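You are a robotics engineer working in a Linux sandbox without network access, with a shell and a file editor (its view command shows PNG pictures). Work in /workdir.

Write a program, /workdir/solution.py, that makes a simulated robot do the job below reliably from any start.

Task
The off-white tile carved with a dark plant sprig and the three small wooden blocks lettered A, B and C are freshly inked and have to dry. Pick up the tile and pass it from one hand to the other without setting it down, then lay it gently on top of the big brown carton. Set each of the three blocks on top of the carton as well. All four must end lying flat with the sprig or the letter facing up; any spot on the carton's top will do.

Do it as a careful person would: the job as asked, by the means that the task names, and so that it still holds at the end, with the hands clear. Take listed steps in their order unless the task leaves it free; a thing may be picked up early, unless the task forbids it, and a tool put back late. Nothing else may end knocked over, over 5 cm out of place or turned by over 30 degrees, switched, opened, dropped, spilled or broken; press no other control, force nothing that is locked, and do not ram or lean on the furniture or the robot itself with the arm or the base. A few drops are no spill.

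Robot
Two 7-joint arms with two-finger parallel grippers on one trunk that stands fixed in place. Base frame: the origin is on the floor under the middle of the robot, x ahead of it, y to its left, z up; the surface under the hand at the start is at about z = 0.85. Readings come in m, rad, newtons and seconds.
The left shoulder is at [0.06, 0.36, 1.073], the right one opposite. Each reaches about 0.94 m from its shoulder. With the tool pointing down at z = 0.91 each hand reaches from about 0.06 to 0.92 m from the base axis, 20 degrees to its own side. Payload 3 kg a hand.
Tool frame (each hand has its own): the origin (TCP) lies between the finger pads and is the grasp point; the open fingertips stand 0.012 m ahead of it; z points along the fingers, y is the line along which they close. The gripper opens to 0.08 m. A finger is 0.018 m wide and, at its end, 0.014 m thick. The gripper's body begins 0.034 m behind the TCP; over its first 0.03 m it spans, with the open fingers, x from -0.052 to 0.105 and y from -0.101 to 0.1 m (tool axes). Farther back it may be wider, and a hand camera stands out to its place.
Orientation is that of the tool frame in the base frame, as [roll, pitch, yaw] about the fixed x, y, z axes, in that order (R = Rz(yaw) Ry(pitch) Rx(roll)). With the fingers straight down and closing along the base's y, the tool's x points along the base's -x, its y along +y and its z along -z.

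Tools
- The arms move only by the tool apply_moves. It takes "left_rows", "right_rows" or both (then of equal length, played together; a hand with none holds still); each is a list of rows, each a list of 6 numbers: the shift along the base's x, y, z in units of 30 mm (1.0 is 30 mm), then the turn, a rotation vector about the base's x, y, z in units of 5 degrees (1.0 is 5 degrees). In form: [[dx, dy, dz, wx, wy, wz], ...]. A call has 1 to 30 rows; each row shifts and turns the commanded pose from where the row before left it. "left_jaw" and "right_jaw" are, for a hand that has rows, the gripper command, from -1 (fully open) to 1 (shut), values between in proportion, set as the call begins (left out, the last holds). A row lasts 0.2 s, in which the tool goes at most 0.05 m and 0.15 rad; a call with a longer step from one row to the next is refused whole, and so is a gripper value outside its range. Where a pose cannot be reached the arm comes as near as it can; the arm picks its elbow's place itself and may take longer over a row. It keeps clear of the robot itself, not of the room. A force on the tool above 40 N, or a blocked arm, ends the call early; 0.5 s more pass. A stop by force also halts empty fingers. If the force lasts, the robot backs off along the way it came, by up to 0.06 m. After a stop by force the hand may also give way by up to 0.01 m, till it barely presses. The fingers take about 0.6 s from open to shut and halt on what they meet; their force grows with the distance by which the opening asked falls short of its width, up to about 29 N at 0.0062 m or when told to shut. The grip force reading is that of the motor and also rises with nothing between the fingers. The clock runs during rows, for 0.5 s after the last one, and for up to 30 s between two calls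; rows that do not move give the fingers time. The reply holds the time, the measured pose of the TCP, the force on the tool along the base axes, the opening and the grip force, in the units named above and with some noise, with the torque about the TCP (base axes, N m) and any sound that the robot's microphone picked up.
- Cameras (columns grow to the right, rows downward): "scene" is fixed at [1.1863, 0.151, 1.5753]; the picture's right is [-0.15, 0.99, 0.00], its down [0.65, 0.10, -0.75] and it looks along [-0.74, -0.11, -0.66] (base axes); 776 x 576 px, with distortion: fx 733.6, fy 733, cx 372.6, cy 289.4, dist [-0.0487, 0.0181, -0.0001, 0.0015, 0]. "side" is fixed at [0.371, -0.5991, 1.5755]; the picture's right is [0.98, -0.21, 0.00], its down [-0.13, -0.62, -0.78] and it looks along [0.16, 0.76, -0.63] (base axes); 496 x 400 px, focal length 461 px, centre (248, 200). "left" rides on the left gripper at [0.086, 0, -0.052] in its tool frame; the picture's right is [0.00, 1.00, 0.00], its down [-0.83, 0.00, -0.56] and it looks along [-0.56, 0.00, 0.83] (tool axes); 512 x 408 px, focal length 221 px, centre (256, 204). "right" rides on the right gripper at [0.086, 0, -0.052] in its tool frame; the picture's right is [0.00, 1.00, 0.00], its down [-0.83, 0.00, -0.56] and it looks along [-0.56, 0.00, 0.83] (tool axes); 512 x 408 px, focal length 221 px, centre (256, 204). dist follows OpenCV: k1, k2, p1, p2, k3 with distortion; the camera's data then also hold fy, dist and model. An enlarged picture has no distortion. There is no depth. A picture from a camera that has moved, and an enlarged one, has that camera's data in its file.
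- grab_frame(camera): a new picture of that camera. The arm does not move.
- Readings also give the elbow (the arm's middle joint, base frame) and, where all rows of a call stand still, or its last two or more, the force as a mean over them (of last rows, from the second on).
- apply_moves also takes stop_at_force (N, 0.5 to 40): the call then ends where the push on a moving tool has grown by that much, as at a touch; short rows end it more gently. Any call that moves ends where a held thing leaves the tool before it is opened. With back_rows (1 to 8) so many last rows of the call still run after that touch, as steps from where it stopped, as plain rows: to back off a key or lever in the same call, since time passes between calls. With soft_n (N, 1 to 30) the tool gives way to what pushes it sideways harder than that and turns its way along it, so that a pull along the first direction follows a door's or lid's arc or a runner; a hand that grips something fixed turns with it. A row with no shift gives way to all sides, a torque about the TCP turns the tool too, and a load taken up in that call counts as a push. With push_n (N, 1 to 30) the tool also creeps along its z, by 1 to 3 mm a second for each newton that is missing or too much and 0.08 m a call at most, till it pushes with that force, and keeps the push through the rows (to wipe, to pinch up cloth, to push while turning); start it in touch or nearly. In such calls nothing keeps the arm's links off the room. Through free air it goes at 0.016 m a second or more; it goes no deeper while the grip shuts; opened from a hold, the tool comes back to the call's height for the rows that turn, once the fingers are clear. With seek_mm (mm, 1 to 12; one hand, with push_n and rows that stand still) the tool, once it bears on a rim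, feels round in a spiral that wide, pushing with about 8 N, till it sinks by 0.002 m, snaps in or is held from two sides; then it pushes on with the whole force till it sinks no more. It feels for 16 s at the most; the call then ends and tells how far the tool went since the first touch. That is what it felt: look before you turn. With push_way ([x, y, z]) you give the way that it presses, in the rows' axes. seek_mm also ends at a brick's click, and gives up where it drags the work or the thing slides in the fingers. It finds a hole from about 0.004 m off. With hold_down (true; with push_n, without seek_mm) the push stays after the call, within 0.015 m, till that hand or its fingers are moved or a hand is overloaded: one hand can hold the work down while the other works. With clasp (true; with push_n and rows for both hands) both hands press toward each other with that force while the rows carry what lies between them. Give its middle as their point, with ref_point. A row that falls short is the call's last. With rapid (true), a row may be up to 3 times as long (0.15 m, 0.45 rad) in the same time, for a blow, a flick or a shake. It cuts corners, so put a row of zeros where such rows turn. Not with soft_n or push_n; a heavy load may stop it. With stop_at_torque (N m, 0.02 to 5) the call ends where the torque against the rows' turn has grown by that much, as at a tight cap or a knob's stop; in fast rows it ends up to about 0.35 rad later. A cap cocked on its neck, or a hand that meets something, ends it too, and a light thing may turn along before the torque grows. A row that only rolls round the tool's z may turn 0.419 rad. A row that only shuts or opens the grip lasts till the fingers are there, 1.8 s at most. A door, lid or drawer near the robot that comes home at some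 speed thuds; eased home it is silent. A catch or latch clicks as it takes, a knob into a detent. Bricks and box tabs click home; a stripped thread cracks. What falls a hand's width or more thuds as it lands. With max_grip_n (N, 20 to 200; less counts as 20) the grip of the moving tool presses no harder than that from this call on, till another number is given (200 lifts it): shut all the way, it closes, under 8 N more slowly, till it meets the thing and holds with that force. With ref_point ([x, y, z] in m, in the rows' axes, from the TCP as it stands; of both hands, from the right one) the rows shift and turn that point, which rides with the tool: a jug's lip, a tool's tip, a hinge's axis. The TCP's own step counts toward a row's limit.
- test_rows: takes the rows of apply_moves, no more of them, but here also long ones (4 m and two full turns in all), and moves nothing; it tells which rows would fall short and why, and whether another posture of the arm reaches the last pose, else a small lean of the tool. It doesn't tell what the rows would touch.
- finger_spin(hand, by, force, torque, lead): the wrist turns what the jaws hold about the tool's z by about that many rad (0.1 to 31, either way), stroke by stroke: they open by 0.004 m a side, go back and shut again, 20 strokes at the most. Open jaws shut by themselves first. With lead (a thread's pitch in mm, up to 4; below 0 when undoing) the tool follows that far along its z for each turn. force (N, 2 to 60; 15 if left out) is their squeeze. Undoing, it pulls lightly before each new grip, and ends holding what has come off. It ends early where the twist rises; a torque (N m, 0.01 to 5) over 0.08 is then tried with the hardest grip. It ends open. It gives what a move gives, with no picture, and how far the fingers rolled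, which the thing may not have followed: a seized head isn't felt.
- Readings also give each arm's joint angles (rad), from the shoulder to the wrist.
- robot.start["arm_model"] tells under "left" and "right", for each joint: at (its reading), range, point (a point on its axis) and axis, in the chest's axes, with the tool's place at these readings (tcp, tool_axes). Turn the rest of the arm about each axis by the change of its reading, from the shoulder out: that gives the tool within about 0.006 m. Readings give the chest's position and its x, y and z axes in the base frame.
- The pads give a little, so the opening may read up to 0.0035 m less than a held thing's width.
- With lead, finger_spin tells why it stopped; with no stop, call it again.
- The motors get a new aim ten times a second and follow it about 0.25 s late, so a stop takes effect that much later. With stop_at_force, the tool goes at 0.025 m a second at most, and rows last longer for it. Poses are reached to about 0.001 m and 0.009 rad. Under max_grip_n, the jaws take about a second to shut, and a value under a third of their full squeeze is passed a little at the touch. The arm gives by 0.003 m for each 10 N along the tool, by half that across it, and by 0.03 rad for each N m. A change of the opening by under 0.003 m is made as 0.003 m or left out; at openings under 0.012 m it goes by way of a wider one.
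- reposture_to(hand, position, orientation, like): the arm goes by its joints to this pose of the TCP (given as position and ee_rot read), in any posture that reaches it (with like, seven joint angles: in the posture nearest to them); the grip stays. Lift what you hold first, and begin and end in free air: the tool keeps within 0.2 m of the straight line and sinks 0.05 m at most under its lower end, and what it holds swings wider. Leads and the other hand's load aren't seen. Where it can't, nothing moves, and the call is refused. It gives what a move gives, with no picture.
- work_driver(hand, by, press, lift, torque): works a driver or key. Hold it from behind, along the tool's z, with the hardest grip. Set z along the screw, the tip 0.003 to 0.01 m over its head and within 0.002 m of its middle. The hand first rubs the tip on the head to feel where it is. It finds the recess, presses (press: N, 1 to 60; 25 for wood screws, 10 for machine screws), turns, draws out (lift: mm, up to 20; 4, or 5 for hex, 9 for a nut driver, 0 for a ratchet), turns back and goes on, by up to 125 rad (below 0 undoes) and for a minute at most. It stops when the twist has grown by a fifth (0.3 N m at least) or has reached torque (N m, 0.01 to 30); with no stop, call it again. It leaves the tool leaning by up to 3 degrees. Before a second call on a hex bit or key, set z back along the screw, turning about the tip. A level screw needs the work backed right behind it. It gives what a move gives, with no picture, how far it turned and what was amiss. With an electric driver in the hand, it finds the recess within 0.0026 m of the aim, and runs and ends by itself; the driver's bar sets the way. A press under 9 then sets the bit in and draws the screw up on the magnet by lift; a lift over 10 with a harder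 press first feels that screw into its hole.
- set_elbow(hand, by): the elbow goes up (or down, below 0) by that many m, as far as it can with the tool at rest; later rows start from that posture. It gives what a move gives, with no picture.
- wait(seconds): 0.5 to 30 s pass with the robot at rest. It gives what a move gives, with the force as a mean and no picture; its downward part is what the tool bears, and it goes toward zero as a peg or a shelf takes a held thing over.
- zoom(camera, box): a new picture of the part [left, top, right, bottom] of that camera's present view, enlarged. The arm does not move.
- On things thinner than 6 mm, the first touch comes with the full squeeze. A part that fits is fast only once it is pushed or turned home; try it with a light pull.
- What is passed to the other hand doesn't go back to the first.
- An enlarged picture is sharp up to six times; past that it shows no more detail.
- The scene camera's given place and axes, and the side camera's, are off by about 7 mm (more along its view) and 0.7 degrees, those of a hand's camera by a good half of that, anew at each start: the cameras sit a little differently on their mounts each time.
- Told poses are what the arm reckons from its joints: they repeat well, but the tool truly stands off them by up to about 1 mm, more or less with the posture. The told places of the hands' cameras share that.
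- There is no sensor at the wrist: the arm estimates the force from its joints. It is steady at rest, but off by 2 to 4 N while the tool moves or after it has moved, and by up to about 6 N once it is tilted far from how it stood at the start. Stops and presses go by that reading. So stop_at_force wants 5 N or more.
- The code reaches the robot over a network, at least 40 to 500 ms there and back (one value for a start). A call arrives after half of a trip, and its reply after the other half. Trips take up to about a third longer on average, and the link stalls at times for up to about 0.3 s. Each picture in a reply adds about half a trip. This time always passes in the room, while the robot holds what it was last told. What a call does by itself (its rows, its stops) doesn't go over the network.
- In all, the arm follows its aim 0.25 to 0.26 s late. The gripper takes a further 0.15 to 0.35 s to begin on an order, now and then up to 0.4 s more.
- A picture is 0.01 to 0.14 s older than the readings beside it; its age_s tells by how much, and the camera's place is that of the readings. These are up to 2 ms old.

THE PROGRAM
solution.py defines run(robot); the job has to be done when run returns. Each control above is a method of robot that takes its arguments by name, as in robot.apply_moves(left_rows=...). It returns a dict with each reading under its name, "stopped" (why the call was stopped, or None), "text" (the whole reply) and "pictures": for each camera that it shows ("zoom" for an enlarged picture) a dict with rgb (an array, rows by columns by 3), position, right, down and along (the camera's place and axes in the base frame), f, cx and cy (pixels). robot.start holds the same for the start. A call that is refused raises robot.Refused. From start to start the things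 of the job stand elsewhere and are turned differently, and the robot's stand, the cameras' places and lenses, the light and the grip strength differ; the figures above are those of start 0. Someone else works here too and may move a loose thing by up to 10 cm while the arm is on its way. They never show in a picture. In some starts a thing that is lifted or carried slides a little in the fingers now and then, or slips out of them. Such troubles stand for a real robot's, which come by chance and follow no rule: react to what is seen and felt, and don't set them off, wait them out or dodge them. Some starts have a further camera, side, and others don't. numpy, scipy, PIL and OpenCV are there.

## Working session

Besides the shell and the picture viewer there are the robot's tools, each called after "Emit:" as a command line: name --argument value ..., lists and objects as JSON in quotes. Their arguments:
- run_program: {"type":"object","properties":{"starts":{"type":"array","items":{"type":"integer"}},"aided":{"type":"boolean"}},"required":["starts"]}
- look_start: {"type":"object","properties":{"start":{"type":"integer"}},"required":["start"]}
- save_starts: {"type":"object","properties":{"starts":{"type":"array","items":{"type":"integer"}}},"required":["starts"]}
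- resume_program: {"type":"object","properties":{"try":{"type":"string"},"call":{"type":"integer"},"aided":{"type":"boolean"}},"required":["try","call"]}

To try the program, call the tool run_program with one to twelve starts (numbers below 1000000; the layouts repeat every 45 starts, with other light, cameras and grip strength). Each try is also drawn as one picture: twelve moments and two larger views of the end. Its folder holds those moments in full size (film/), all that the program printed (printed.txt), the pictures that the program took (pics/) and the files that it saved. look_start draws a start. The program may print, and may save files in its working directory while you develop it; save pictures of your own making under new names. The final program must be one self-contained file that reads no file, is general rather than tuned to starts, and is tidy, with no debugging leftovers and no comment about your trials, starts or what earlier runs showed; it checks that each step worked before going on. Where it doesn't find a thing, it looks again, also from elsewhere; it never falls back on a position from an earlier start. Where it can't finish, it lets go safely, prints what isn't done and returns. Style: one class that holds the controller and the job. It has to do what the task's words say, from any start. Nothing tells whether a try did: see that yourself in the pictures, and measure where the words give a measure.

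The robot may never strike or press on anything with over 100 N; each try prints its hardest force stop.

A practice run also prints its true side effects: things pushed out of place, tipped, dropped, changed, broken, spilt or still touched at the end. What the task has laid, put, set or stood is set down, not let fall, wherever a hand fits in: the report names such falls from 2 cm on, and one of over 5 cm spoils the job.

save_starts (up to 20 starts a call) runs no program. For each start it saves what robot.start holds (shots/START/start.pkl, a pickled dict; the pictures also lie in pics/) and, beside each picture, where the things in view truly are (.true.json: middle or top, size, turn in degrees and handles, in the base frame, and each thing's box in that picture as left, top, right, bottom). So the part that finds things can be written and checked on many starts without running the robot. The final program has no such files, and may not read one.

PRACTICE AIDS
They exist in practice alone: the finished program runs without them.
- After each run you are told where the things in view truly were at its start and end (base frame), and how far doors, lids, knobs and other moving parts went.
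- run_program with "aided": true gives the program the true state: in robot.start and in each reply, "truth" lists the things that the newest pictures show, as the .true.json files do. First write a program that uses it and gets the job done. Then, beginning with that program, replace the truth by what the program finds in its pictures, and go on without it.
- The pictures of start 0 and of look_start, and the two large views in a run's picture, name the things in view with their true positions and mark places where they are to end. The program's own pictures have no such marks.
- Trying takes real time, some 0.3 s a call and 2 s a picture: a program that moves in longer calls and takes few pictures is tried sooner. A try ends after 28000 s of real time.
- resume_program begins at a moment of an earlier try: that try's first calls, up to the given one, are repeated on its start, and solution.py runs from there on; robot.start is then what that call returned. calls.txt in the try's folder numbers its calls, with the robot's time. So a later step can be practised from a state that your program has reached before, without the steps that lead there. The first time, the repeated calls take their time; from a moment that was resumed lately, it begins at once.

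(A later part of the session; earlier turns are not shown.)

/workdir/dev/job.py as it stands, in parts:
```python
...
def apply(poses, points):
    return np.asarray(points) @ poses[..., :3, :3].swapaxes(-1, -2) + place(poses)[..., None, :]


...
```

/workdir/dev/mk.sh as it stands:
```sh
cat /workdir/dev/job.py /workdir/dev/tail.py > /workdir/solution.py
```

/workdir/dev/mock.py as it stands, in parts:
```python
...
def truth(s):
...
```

```bash
cd /workdir && sh dev/mk.sh && cat dev/mock.py && cat dev/common.py && cat dev/d1.py && cat dev/t13.py && cat dev/x2.py && cat dev/sheet.py; ls runs | tail -30
```

```text
import sys,time,os
os.environ['OMP_NUM_THREADS']='1'; os.environ['OPENBLAS_NUM_THREADS']='1'
import numpy as np
from common import load
import types,collections
src=open('/workdir/dev/job.py').read()
src=src.replace("            fine &= (slack > ","            WHY(hand,legs,leg,fine,slack,least<=limit,names,angles,model)\n            fine &= (slack > ")
job=types.ModuleType('job'); sys.modules['job']=job; exec(compile(src,'job.py','exec'),job.__dict__)
from job import *
why=collections.deque(maxlen=int(os.environ.get("N",14)))
def WHY(hand,legs,leg,fine,slack,hit,names,q,model):
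    names=list(names)+['arm']; c=collections.Counter()
    for i in range(len(slack)):
        if slack[i]<=0.05 or not fine[i]: c['q%d'%(1+np.argmin(np.abs(q[i][:,None]-model['range']).min(1)-0.365*(np.arange(7)==3)))]+=1
        elif hit[i].any(): b,k=np.argwhere(hit[i])[0]; c[f'{names[k]}{k if names[k]=="fixed" else ""}:{b}']+=1
        else: c['ok']+=1
    why.append(f'{hand} {leg}/{legs} {dict(c)}')
job.WHY=WHY
np.set_printoptions(precision=3,suppress=True,linewidth=200)
class Refused(Exception): pass
class Fake:
    Refused=Refused
    def __init__(s,d): s.start=d; s.r={k:v for k,v in d.items() if k!='pictures'}; s.t=0; s.slack=9; s.calls=0
    def apply_moves(s,**k):
        s.calls+=1
        for h in OTHER:
            if h+'_rows' not in k: continue
            m=s.J.models[h]; q=np.array([s.r[h+'_joint angles']],float)
            if h not in s.aim: s.aim[h]=s.J.tool(h)
            a=s.aim[h].copy()
            assert len(k[h+'_rows'])<=30
            for row in k[h+'_rows']:
                row=np.array(row,float); assert norm(row[:3])*0.03<=0.05 and norm(row[3:])*np.radians(5)<=0.15
                a[:3,3]+=row[:3]*0.03; a[:3,:3]=Rotation.from_rotvec(row[3:]*np.radians(5)).as_matrix()@a[:3,:3]
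                q,e=solve(m,q,a[None]); s.t+=0.2
                s.slack=min(s.slack,np.abs(q[0][:,None]-m['range']).min())
            s.t+=0.8
            T=chain(m,q)[0][0]; s.aim[h]=T if e[0]>0.002 else a
            s.r=dict(s.r); s.r[h+'_joint angles']=q[0]; s.r[h+'_position']=place(T); s.r[h+'_ee_rot']=Rotation.from_matrix(T[:3,:3]).as_euler('xyz')
            if h+'_jaw' in k: s.r[h+'_grip_width']=max((1-k[h+'_jaw'])*0.04,s.inside.get(h,0))
        s.r['stopped']=None
        return s.r
TAB={17:(0.72,-0.088,-45),21:(0.72,-0.088,-45),27:(0.72,-0.088,-45),29:(0.72,-0.018,-45)}
def truth(s):
    d,T=load(s); g=lambda n:[t for t in T if t['name']==n]
    B=lambda t,n: Box(frame(*t['centre'],t['yaw']),SIZES[n])
    th={'carton':B(g('stock carton')[0],'carton'),'tile':B(g('lino block')[0],'tile')}
    for n,t in zip(BLOCKS,g('type block')): th[n]=B(t,n)
    if s in TAB: x,y,a=TAB[s]
    else:
        a=0
        if g('edition book'): c=g('edition book')[0]['centre']; x,y=c[0]+0.22,c[1]+0.18
        else: x,y=0.62,0
    tb=th['table']=Box(frame(x,y,0.425,a),SIZES['table'])
    th['book']=Box(tb.pose@frame(-0.22,-0.18,0.434),SIZES['book'])
    return d,th,[Box(tb.pose@frame(-0.01,-0.16,0.425),np.array([0.16,0.195,0.005]))]
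class M(Job):
    def survey(s):
        for hand, lookouts in LOOKOUTS.items():
            s.rest(OTHER[hand])
            for lookout in lookouts: s.travel(hand, with_lens_at(*lookout)[None])
            s.rest(hand)
        if not s.things: s.things=dict(s.th); s.sheets=s.sh
        table=s.things['table']
        s.keep_out = Box(table.pose @ frame(0, table.size[1] / 2 + 0.35, 0.5), np.array([0.66, 0.2, 2.0]))
    def snap(s,h): s.robot.t+=0.5; return View(None,s.tool(h)@frame(*LENS),0,0)
    def notice(s,v,names): return list(names)
    def check_carton(s,v): return v
    def touch_down(s,h,goal,early): s.move(h,[goal],0.01)
    def grip(s,h,n,w): s.robot.inside[h]=w; super().grip(h,n,w); s.log.append(f'{h[0]}:{n}'+(f'({heading(s.aims[h]@inv(LEVEL)):.0f})' if n=='tile' else ''))
    def release(s,h,o): s.robot.inside[h]=0; super().release(h,o)
    def feel(s,h,goal):
        if s.opening(h)<0.002:
            d=place(goal)-place(s.aims[h]); d*=1-0.02/norm(d); s.things['tile']=Box(frame(*d)@s.things['tile'].pose,SIZES['tile']); s.log.append(f'push{s.margin("tile")*1000:.0f}')
        super().feel(h,goal)
    def lay_down(s,h,p): super().lay_down(h,p); s.log.append(f'lay({heading(s.aims[h]@inv(LEVEL)):.0f},{-s.margin("tile")*1000:.0f})')
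    def slide_tile(s): s.log.append('slide'); super().slide_tile()
    def set_block(s,h,lane):
        if len(s.log)>22: raise RuntimeError('loop')
        super().set_block(h,lane); s.log.append('>c' if lane is None else '>t')
job.find_mount=lambda *a: np.zeros(3)
def one(s,verbose=False):
    d,th,sh=truth(s); rb=Fake(d); rb.aim={}; rb.inside={}; J=M(rb); rb.J=J; J.th=th; J.sh=sh; J.log=[]
    out=[]; job.print=(lambda *a: out.append(' '.join(map(str,a))))
    t0=time.time()
    if verbose:
        J.survey()
        while True:
            t1=time.time()
            try: more=J.step()
            except RuntimeError as e: print(e,J.log,J.joints('left'),J.joints('right')); print('\n'.join(why)); break
            if verbose>1: print(J.log[-3:],round(time.time()-t1,1),round(rb.t),J.joints('left'),J.joints('right'))
            if not more: break
    else: J.work()
    return f'{s} cpu {time.time()-t0:.0f} sim {rb.t:.0f} calls {rb.calls} slack {rb.slack:.2f} '+' '.join(J.log)+' | '+'; '.join(dict.fromkeys(o[:60] for o in out))
if __name__=='__main__':
    if sys.argv[1]=='v': [print(one(int(a),1)) for a in sys.argv[2:]]
    else:
        from multiprocessing import Pool
        L=range(45) if sys.argv[1]=='all' else list(map(int,sys.argv[1:]))
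        with Pool(2) as p:
            for r in p.imap(one,L): print(r,flush=True)
import pickle,json,glob,numpy as np,cv2
def load(s):
    d=pickle.load(open(f'/workdir/shots/{s}/start.pkl','rb'))
    things=[]
    for f in sorted(glob.glob(f'/workdir/shots/{s}/pics/*.true.json')):
        for t in json.load(open(f))['things']:
            if not any(u['name']==t['name'] and u['centre']==t['centre'] for u in things): things.append(t)
    return d,things
def project(p,P):
    P=np.asarray(P,float); d=P-p['position']
    x=d@p['right']; y=d@p['down']; z=d@p['along']
    z=np.maximum(z,1e-6); x=x/z; y=y/z
    if 'dist' in p and p['dist'] is not None:
        k1,k2,p1,p2,k3=p['dist']; r=x*x+y*y; g=1+k1*r+k2*r*r+k3*r**3
        x,y=x*g+2*p1*x*y+p2*(r+2*x*x), y*g+p1*(r+2*y*y)+2*p2*x*y
    return np.stack([p['cx']+p['f']*x,p['cy']+p.get('fy',p['f'])*y],-1)
def ortho(p,z,x0,x1,y0,y1,res):
    X,Y=np.meshgrid(np.arange(x1,x0,-res),np.arange(y1,y0,-res),indexing='ij')
    uv=project(p,np.stack([X,Y,np.full_like(X,z)],-1)).astype(np.float32)
    return cv2.remap(p['rgb'],uv[...,0],uv[...,1],cv2.INTER_LINEAR)
def grid(im,x0,x1,y0,y1,res,step=0.1):
    im=im.copy()
    for x in np.arange(np.ceil(x0/step)*step,x1,step):
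        r=int(round((x1-x)/res)); im[r:r+1,::3]=(0,255,255); cv2.putText(im,f'{x:.1f}',(2,r-2),0,0.4,(255,255,0),1)
    for y in np.arange(np.ceil(y0/step)*step,y1,step):
        c=int(round((y1-y)/res)); im[::3,c:c+1]=(0,255,255); cv2.putText(im,f'{y:.1f}',(c+2,12),0,0.4,(255,255,0),1)
    return im
def aligned(p,c,yaw,w,h,res):
    ex=np.array([np.cos(yaw),np.sin(yaw),0]); ey=np.array([-np.sin(yaw),np.cos(yaw),0])
    gx=(np.arange(w)-(w-1)/2)*res; gy=(np.arange(h)-(h-1)/2)*res
    uv=project(p,np.array(c)+gx[None,:,None]*ex-gy[:,None,None]*ey).astype(np.float32)
    return cv2.remap(p['rgb'],uv[...,0],uv[...,1],cv2.INTER_CUBIC)
import pickle,numpy as np,cv2
from job import *
def data(s):
    d=pickle.load(open(f'/workdir/runs/017_start{s}/data.pkl','rb'))
    for x in d['shots']: x['view']=View(x['rgb'].astype(np.float32),x['pose'],x['focal'],x['centre'])
    d['things']={k:Box(*v) for k,v in d['things'].items()}
    return d
if __name__=='__main__':
    rows=[]
    for s in (95,100,101,66):
        d=data(s)
        for i,t in enumerate(d['items']):
            V=[x['view'] for x in d['shots'] if x['tag']==f'close{i}']
            if t['tilt'] and V:
                row=[]
                for v in V:
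                    c=pixels(v,np.array(t['centre'])); r=110 if 'lino' in t['name'] else 55
                    row.append(cv2.resize(cv2.getRectSubPix(np.nan_to_num(v.rgb).astype(np.uint8),(2*r,2*r),tuple(map(float,c))),(260,260),interpolation=cv2.INTER_CUBIC))
                while len(row)<3: row.append(row[0]*0)
                rows.append(np.hstack(row)); print(s,i,t['name'],t['centre'],t['yaw'],t['tilt'])
    if len(rows)%2: rows.append(rows[0]*0)
    cv2.imwrite('o.png',np.vstack([np.hstack(rows[i:i+2]) for i in range(0,len(rows),2)])[...,::-1])
import json,cv2,numpy as np,sys
from common import load
import job
from job import *
class R: pass
def views(run,s):
    d,_=load(s%45); r=R(); r.start=d
    J=Job(r)
    def get(n):
        j=json.load(open(f'{run}/pics/{n}.json')); j['rgb']=cv2.imread(f'{run}/pics/{n}.png')[...,::-1]
        h=n.split('_')[1]
        C=np.transpose([j[a] for a in ('right','down','along')]); Ct=np.transpose([[0,1,0],[-0.83,0,-0.56],[-0.56,0,0.83]])
        pose=frame(*(j['position']+C@Ct.T@J.mounts[h])); pose[:3,:3]=C
        return View(j['rgb'].astype(np.float32),pose,j['f'],np.array([j['cx'],j['cy']]))
    return get
if __name__=='__main__':
  get=views('/workdir/runs/007_start0',0)
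  for n,m in [('003_right',(0.42,0.078,0.862)),('006_right',(0.42,0.078,0.862)),('008_left',(0.42,0.078,0.862)),('013_left',(0.42,0.078,0.862)),('016_left',(0.42,0.078,0.862)),('041_left',(0.314,0.035,0.862)),('046_left',(0.314,0.035,0.862)),('054_left',(0.37,0.03,1.126)),('056_left',(0.37,0.03,1.126)),('059_left',(0.37,0.03,1.126))]:
    v=get(n); b,l=find_print(v,'tile',np.array(m),0.12)
    b2,l2=find_print(v,'tile',np.array([0.62,0.2,0.862]),0.1)
    b3,l3=find_print(v,'tile',np.array([0.7,-0.13,1.062]),0.1)
    b4,l4=find_print(v,'tile',np.array([0.4,-0.16,0.862]),0.08)
    print(n,np.round(place(b.pose),4),round(heading(b.pose),1),round(l,2),'false',round(l2,2),round(l3,2),round(l4,2))


def run(robot):
    import pickle
    rng = np.random.default_rng(int(abs(robot.start["right_position"][1]) * 1e6))
    spy = _Spy(robot); J = Job(spy)
    shots = []
    truth = {}
    snap = J.snap
    grab = robot.grab_frame
    class R2(_Spy):
        def grab_frame(self, **a):
            r = grab(**a); truth["now"] = r["truth"]; return r
    J.robot = R2(robot)
    def snap2(h):
        v = snap(h); shots.append(dict(tag=tag, hand=h, rgb=v.rgb.astype(np.float16), pose=v.pose, focal=v.focal, centre=v.centre, truth=truth["now"])); return v
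    J.snap = snap2
    tag = "first"; J.survey(); tag = "other"
    try:
        for _ in range(4):
            if not J.loads: J.pick_tile()
        goal = frame(0.42, 0.08, 1.0, 10) @ LEVEL
        J.move("right", [frame(0.3, 0.03, 1.03, 0) @ LEVEL, goal])
        print("q", J.joints("right"))
        way = -1 if J.joints("right")[6] > -0.6 else 1
        roll = 140
        J.follow("right", [goal @ frame(yaw=way * roll / 2), goal @ frame(yaw=way * roll)], 0.03)
        print("q", J.joints("right"))
        J.release("right", 0.08); J.back_off("right"); J.things.pop("tile")
        J.follow("right", [frame(z=0.1) @ J.aims["right"] @ frame(yaw=-way * roll)], 0.03)
    except RuntimeError as e:
        print(e)
    J.rest("right")
    for name in BLOCKS:
        try:
            J.notice(J.look_at("left", place(top(J.things[name])), 0.25), [name])
            plan, opening = min(J.grasp_options("left", name), key=lambda p: p[0].cost)
            J.move("left", plan.route, opening=opening); J.move("left", plan.steps[1:2], 0.02)
            J.grip("left", name, opening - 0.022)
            J.move("left", plan.steps[2:])
            up = frame(z=rng.uniform(0.05, 0.1)) @ J.aims["left"]
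            J.follow("left", [up @ frame(pitch=rng.choice([-1, 1]) * rng.uniform(35, 55))], 0.03)
            J.release("left", 0.08); J.things.pop(name)
        except RuntimeError as e:
            print(e); J.things.pop(name, None)
    J.rest("left")
    tag = "survey"
    for hand, lookouts in LOOKOUTS.items():
        for lookout in lookouts:
            J.travel(hand, with_lens_at(*lookout)[None]); J.snap(hand)
    seen = {}
    for s in shots[-5:]:
        for t in s["truth"]:
            if t["name"] in ("type block", "lino block"): seen[tuple(t["centre"])] = t
    for i, (c, t) in enumerate(seen.items()):
        print(t["name"][:4], c, t["yaw"], t.get("tilt"))
        tried = []; tag = f"close{i}"
        for _ in range(3):
            try:
                if c[2] > 0.8: tried.append(place(J.look_at("left", np.array(c), 0.22, tried).pose))
            except RuntimeError as e:
                print(e)
    pickle.dump(dict(shots=[s for s in shots if s["tag"] != "other"], items=list(seen.values()), things={k: tuple(v) for k, v in J.things.items()}), open("data.pkl", "wb"))
import sys,glob,cv2,numpy as np
d=sys.argv[1]; pats=sys.argv[2:] or ['*']
fs=sorted(f for p in pats for f in glob.glob(f'{d}/pics/{p}.png') if '/000_' not in f)
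ims=[]
for f in fs:
    im=cv2.resize(cv2.imread(f),(480,376),interpolation=cv2.INTER_AREA); cv2.putText(im,f.split('/')[-1][:-4],(4,18),0,0.6,(0,255,255),2); ims.append(im)
n=min(4,len(ims))
while len(ims)%n: ims.append(np.zeros_like(ims[0]))
cv2.imwrite('/workdir/dev/o.png',np.vstack([np.hstack(ims[i:i+n]) for i in range(0,len(ims),n)]))
006_start75
006_start78
007_start0
008_start0
009_start107
009_start112
009_start91
009_start93
009_start95
009_start97
010_start91
011_start100
011_start101
011_start91
011_start94
011_start96
011_start97
011_start98
011_start99
012_start91
013_start91
014_start91
015_start91
016_start97
017_start100
017_start101
017_start62
017_start66
017_start70
017_start95
```

View /workdir/start0/pics/000_scene.png

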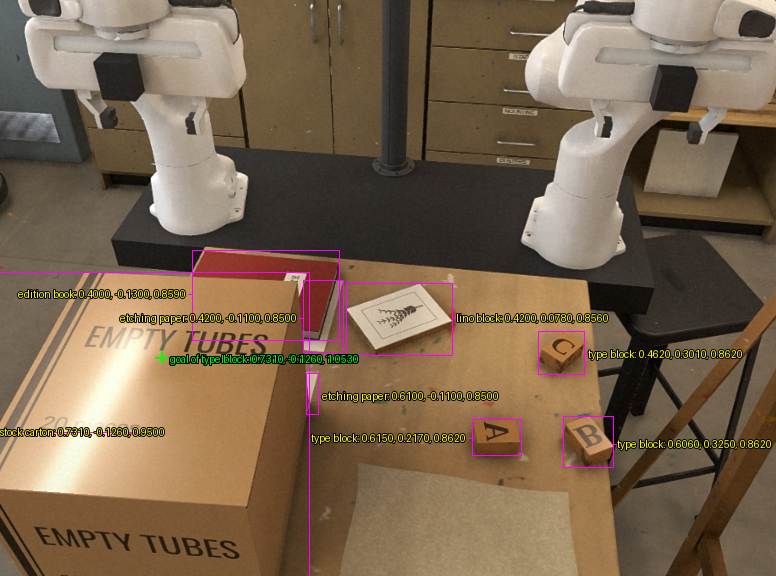

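```bash
cd /workdir/dev && cat > lay.py <<'E'
from mock import *
def draw(s,W=300):
    d,th,sh=truth(s); im=np.full((W,W,3),255,np.uint8)
    P=lambda p:(int((0.45-p[1])/0.9*W),int((1.1-p[0])/0.9*W))
    def box(b,c,t=1):
        pts=apply(b.pose,np.array([[1,1,0],[1,-1,0],[-1,-1,0],[-1,1,0]])*b.size/2)
        cv2.polylines(im,[np.array([P(p) for p in pts])],True,c,t,cv2.LINE_AA)
    for n,b in th.items(): box(b,{'tile':(0,150,0),'carton':(0,90,160),'book':(0,0,220),'table':(0,0,0)}.get(n,(220,0,0)))
    for b in sh: box(b,(170,170,170))
    cv2.putText(im,str(s),(3,14),0,0.5,(0,0,0),1)
    return im,box,P
if __name__=='__main__':
    ims=[draw(s,200)[0] for s in range(45)]
    cv2.imwrite('o.png',np.vstack([np.hstack(ims[i:i+9]) for i in range(0,45,9)]))
E
python lay.py
```

```text
(no output)
```

View /workdir/dev/o.png

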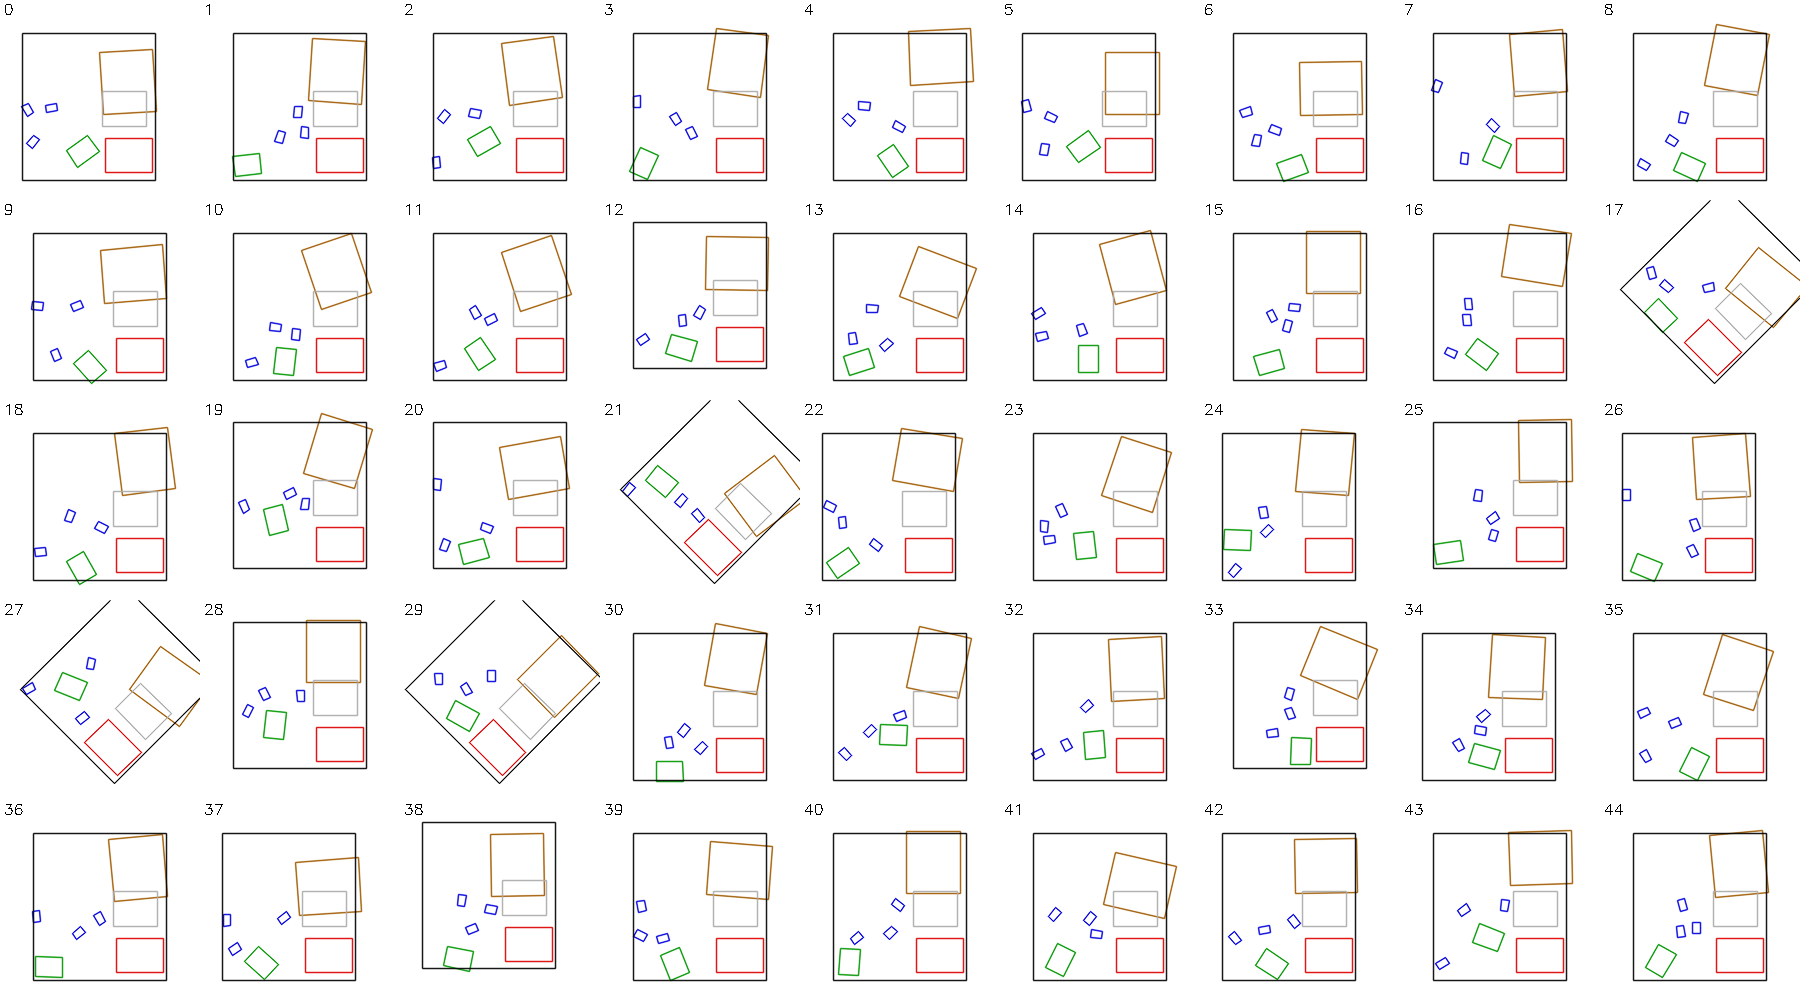

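```bash
cd /workdir && for d in runs/009* runs/011* runs/017*; do echo -n "$d "; grep -o "table ([^)]*)" $d/debug.txt | tr '\n' ' '; echo; done; cd dev; python mock.py 0 17 1
```

```text
runs/009_start107 table (0.7197,-0.0852,0.4250,-44.9) table (0.7196,-0.0856,0.4250,-44.9) table (0.7194,-0.0856,0.4250,-45.0) table (0.7193,-0.0853,0.4250,-44.9) table (0.7196,-0.0851,0.4250,-44.8) table (0.7193,-0.0855,0.4250,-45.0) table (0.7198,-0.0850,0.4250,-44.9) table (0.7194,-0.0849,0.4250,-44.7) table (0.7191,-0.0856,0.4250,-45.0) table (0.7196,-0.0855,0.4250,-45.0) table (0.7197,-0.0852,0.4250,-44.9) 
runs/009_start112 table (0.6196,0.0492,0.4250,0.1) table (0.6203,0.0494,0.4250,0.1) 
runs/009_start91 table (0.6184,0.0003,0.4250,0.3) table (0.6180,0.0015,0.4250,0.2) table (0.6195,0.0012,0.4250,0.1) table (0.6183,0.0018,0.4250,0.3) table (0.6190,0.0009,0.4250,0.1) table (0.6191,0.0018,0.4250,0.1) table (0.6190,0.0014,0.4250,0.1) table (0.6184,0.0014,0.4250,0.2) table (0.6183,0.0021,0.4250,0.3) table (0.6197,0.0013,0.4250,0.1) table (0.6194,0.0017,0.4250,0.1) 
runs/009_start93 table (0.6200,-0.0008,0.4250,0.5) table (0.6499,0.0003,0.4250,0.1) table (0.6197,-0.0051,0.4250,0.3) 
runs/009_start95 table (0.6156,0.0492,0.4250,0.0) 
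runs/009_start97 table (0.6201,-0.0003,0.4250,-0.6) 
runs/011_start100 table (0.6210,0.0011,0.4250,-0.1) 
runs/011_start101 table (0.6228,0.0036,0.4250,-0.0) 
runs/011_start91 table (0.6183,0.0007,0.4250,0.3) table (0.6191,0.0013,0.4250,0.1) table (0.6182,0.0019,0.4250,0.2) table (0.6189,0.0008,0.4250,0.1) 
runs/011_start94 table (0.6200,-0.0013,0.4250,-0.1) table (0.6200,-0.0011,0.4250,-0.1) 
runs/011_start96 table (0.6178,0.0002,0.4250,0.1) table (0.6176,0.0003,0.4250,0.2) table (0.6178,0.0003,0.4250,0.2) table (0.6175,0.0004,0.4250,0.2) 
runs/011_start97 table (0.6203,-0.0006,0.4250,-0.6) table (0.6197,-0.0006,0.4250,-0.6) table (0.6197,-0.0005,0.4250,-0.6) 
runs/011_start98 table (0.6183,-0.0014,0.4250,-0.2) table (0.6183,-0.0014,0.4250,-0.2) table (0.6179,-0.0013,0.4250,-0.1) 
runs/011_start99 table (0.6203,0.0005,0.4250,0.4) table (0.6206,0.0003,0.4250,0.4) 
runs/017_start100 table (0.6208,0.0018,0.4250,-0.0) 
runs/017_start101 table (0.6222,0.0036,0.4250,-0.0) 
runs/017_start62 table (0.7162,-0.0875,0.4250,-45.3) 
runs/017_start66 table (0.7255,-0.0875,0.4250,-45.7) 
runs/017_start70 table (0.6692,-0.0034,0.4250,0.0) 
runs/017_start95 table (0.6145,0.0492,0.4250,-0.0) 
0 cpu 12 sim 170 calls 65 slack 0.27 slide r:tile(5) l:tile(-170) lay(-86,30) push15 l:C >c l:B >c r:A >c | All four lie on the carton.
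17 cpu 15 sim 205 calls 77 slack 0.10 slide r:tile(-30) l:tile(-165) lay(-64,51) push15 r:C >c l:B >t r:B >c r:A >c | All four lie on the carton.
1 cpu 12 sim 169 calls 65 slack 0.08 slide r:tile(-0) l:tile(-180) lay(-94,30) push15 r:B >c r:C >c r:A >c | All four lie on the carton.
```

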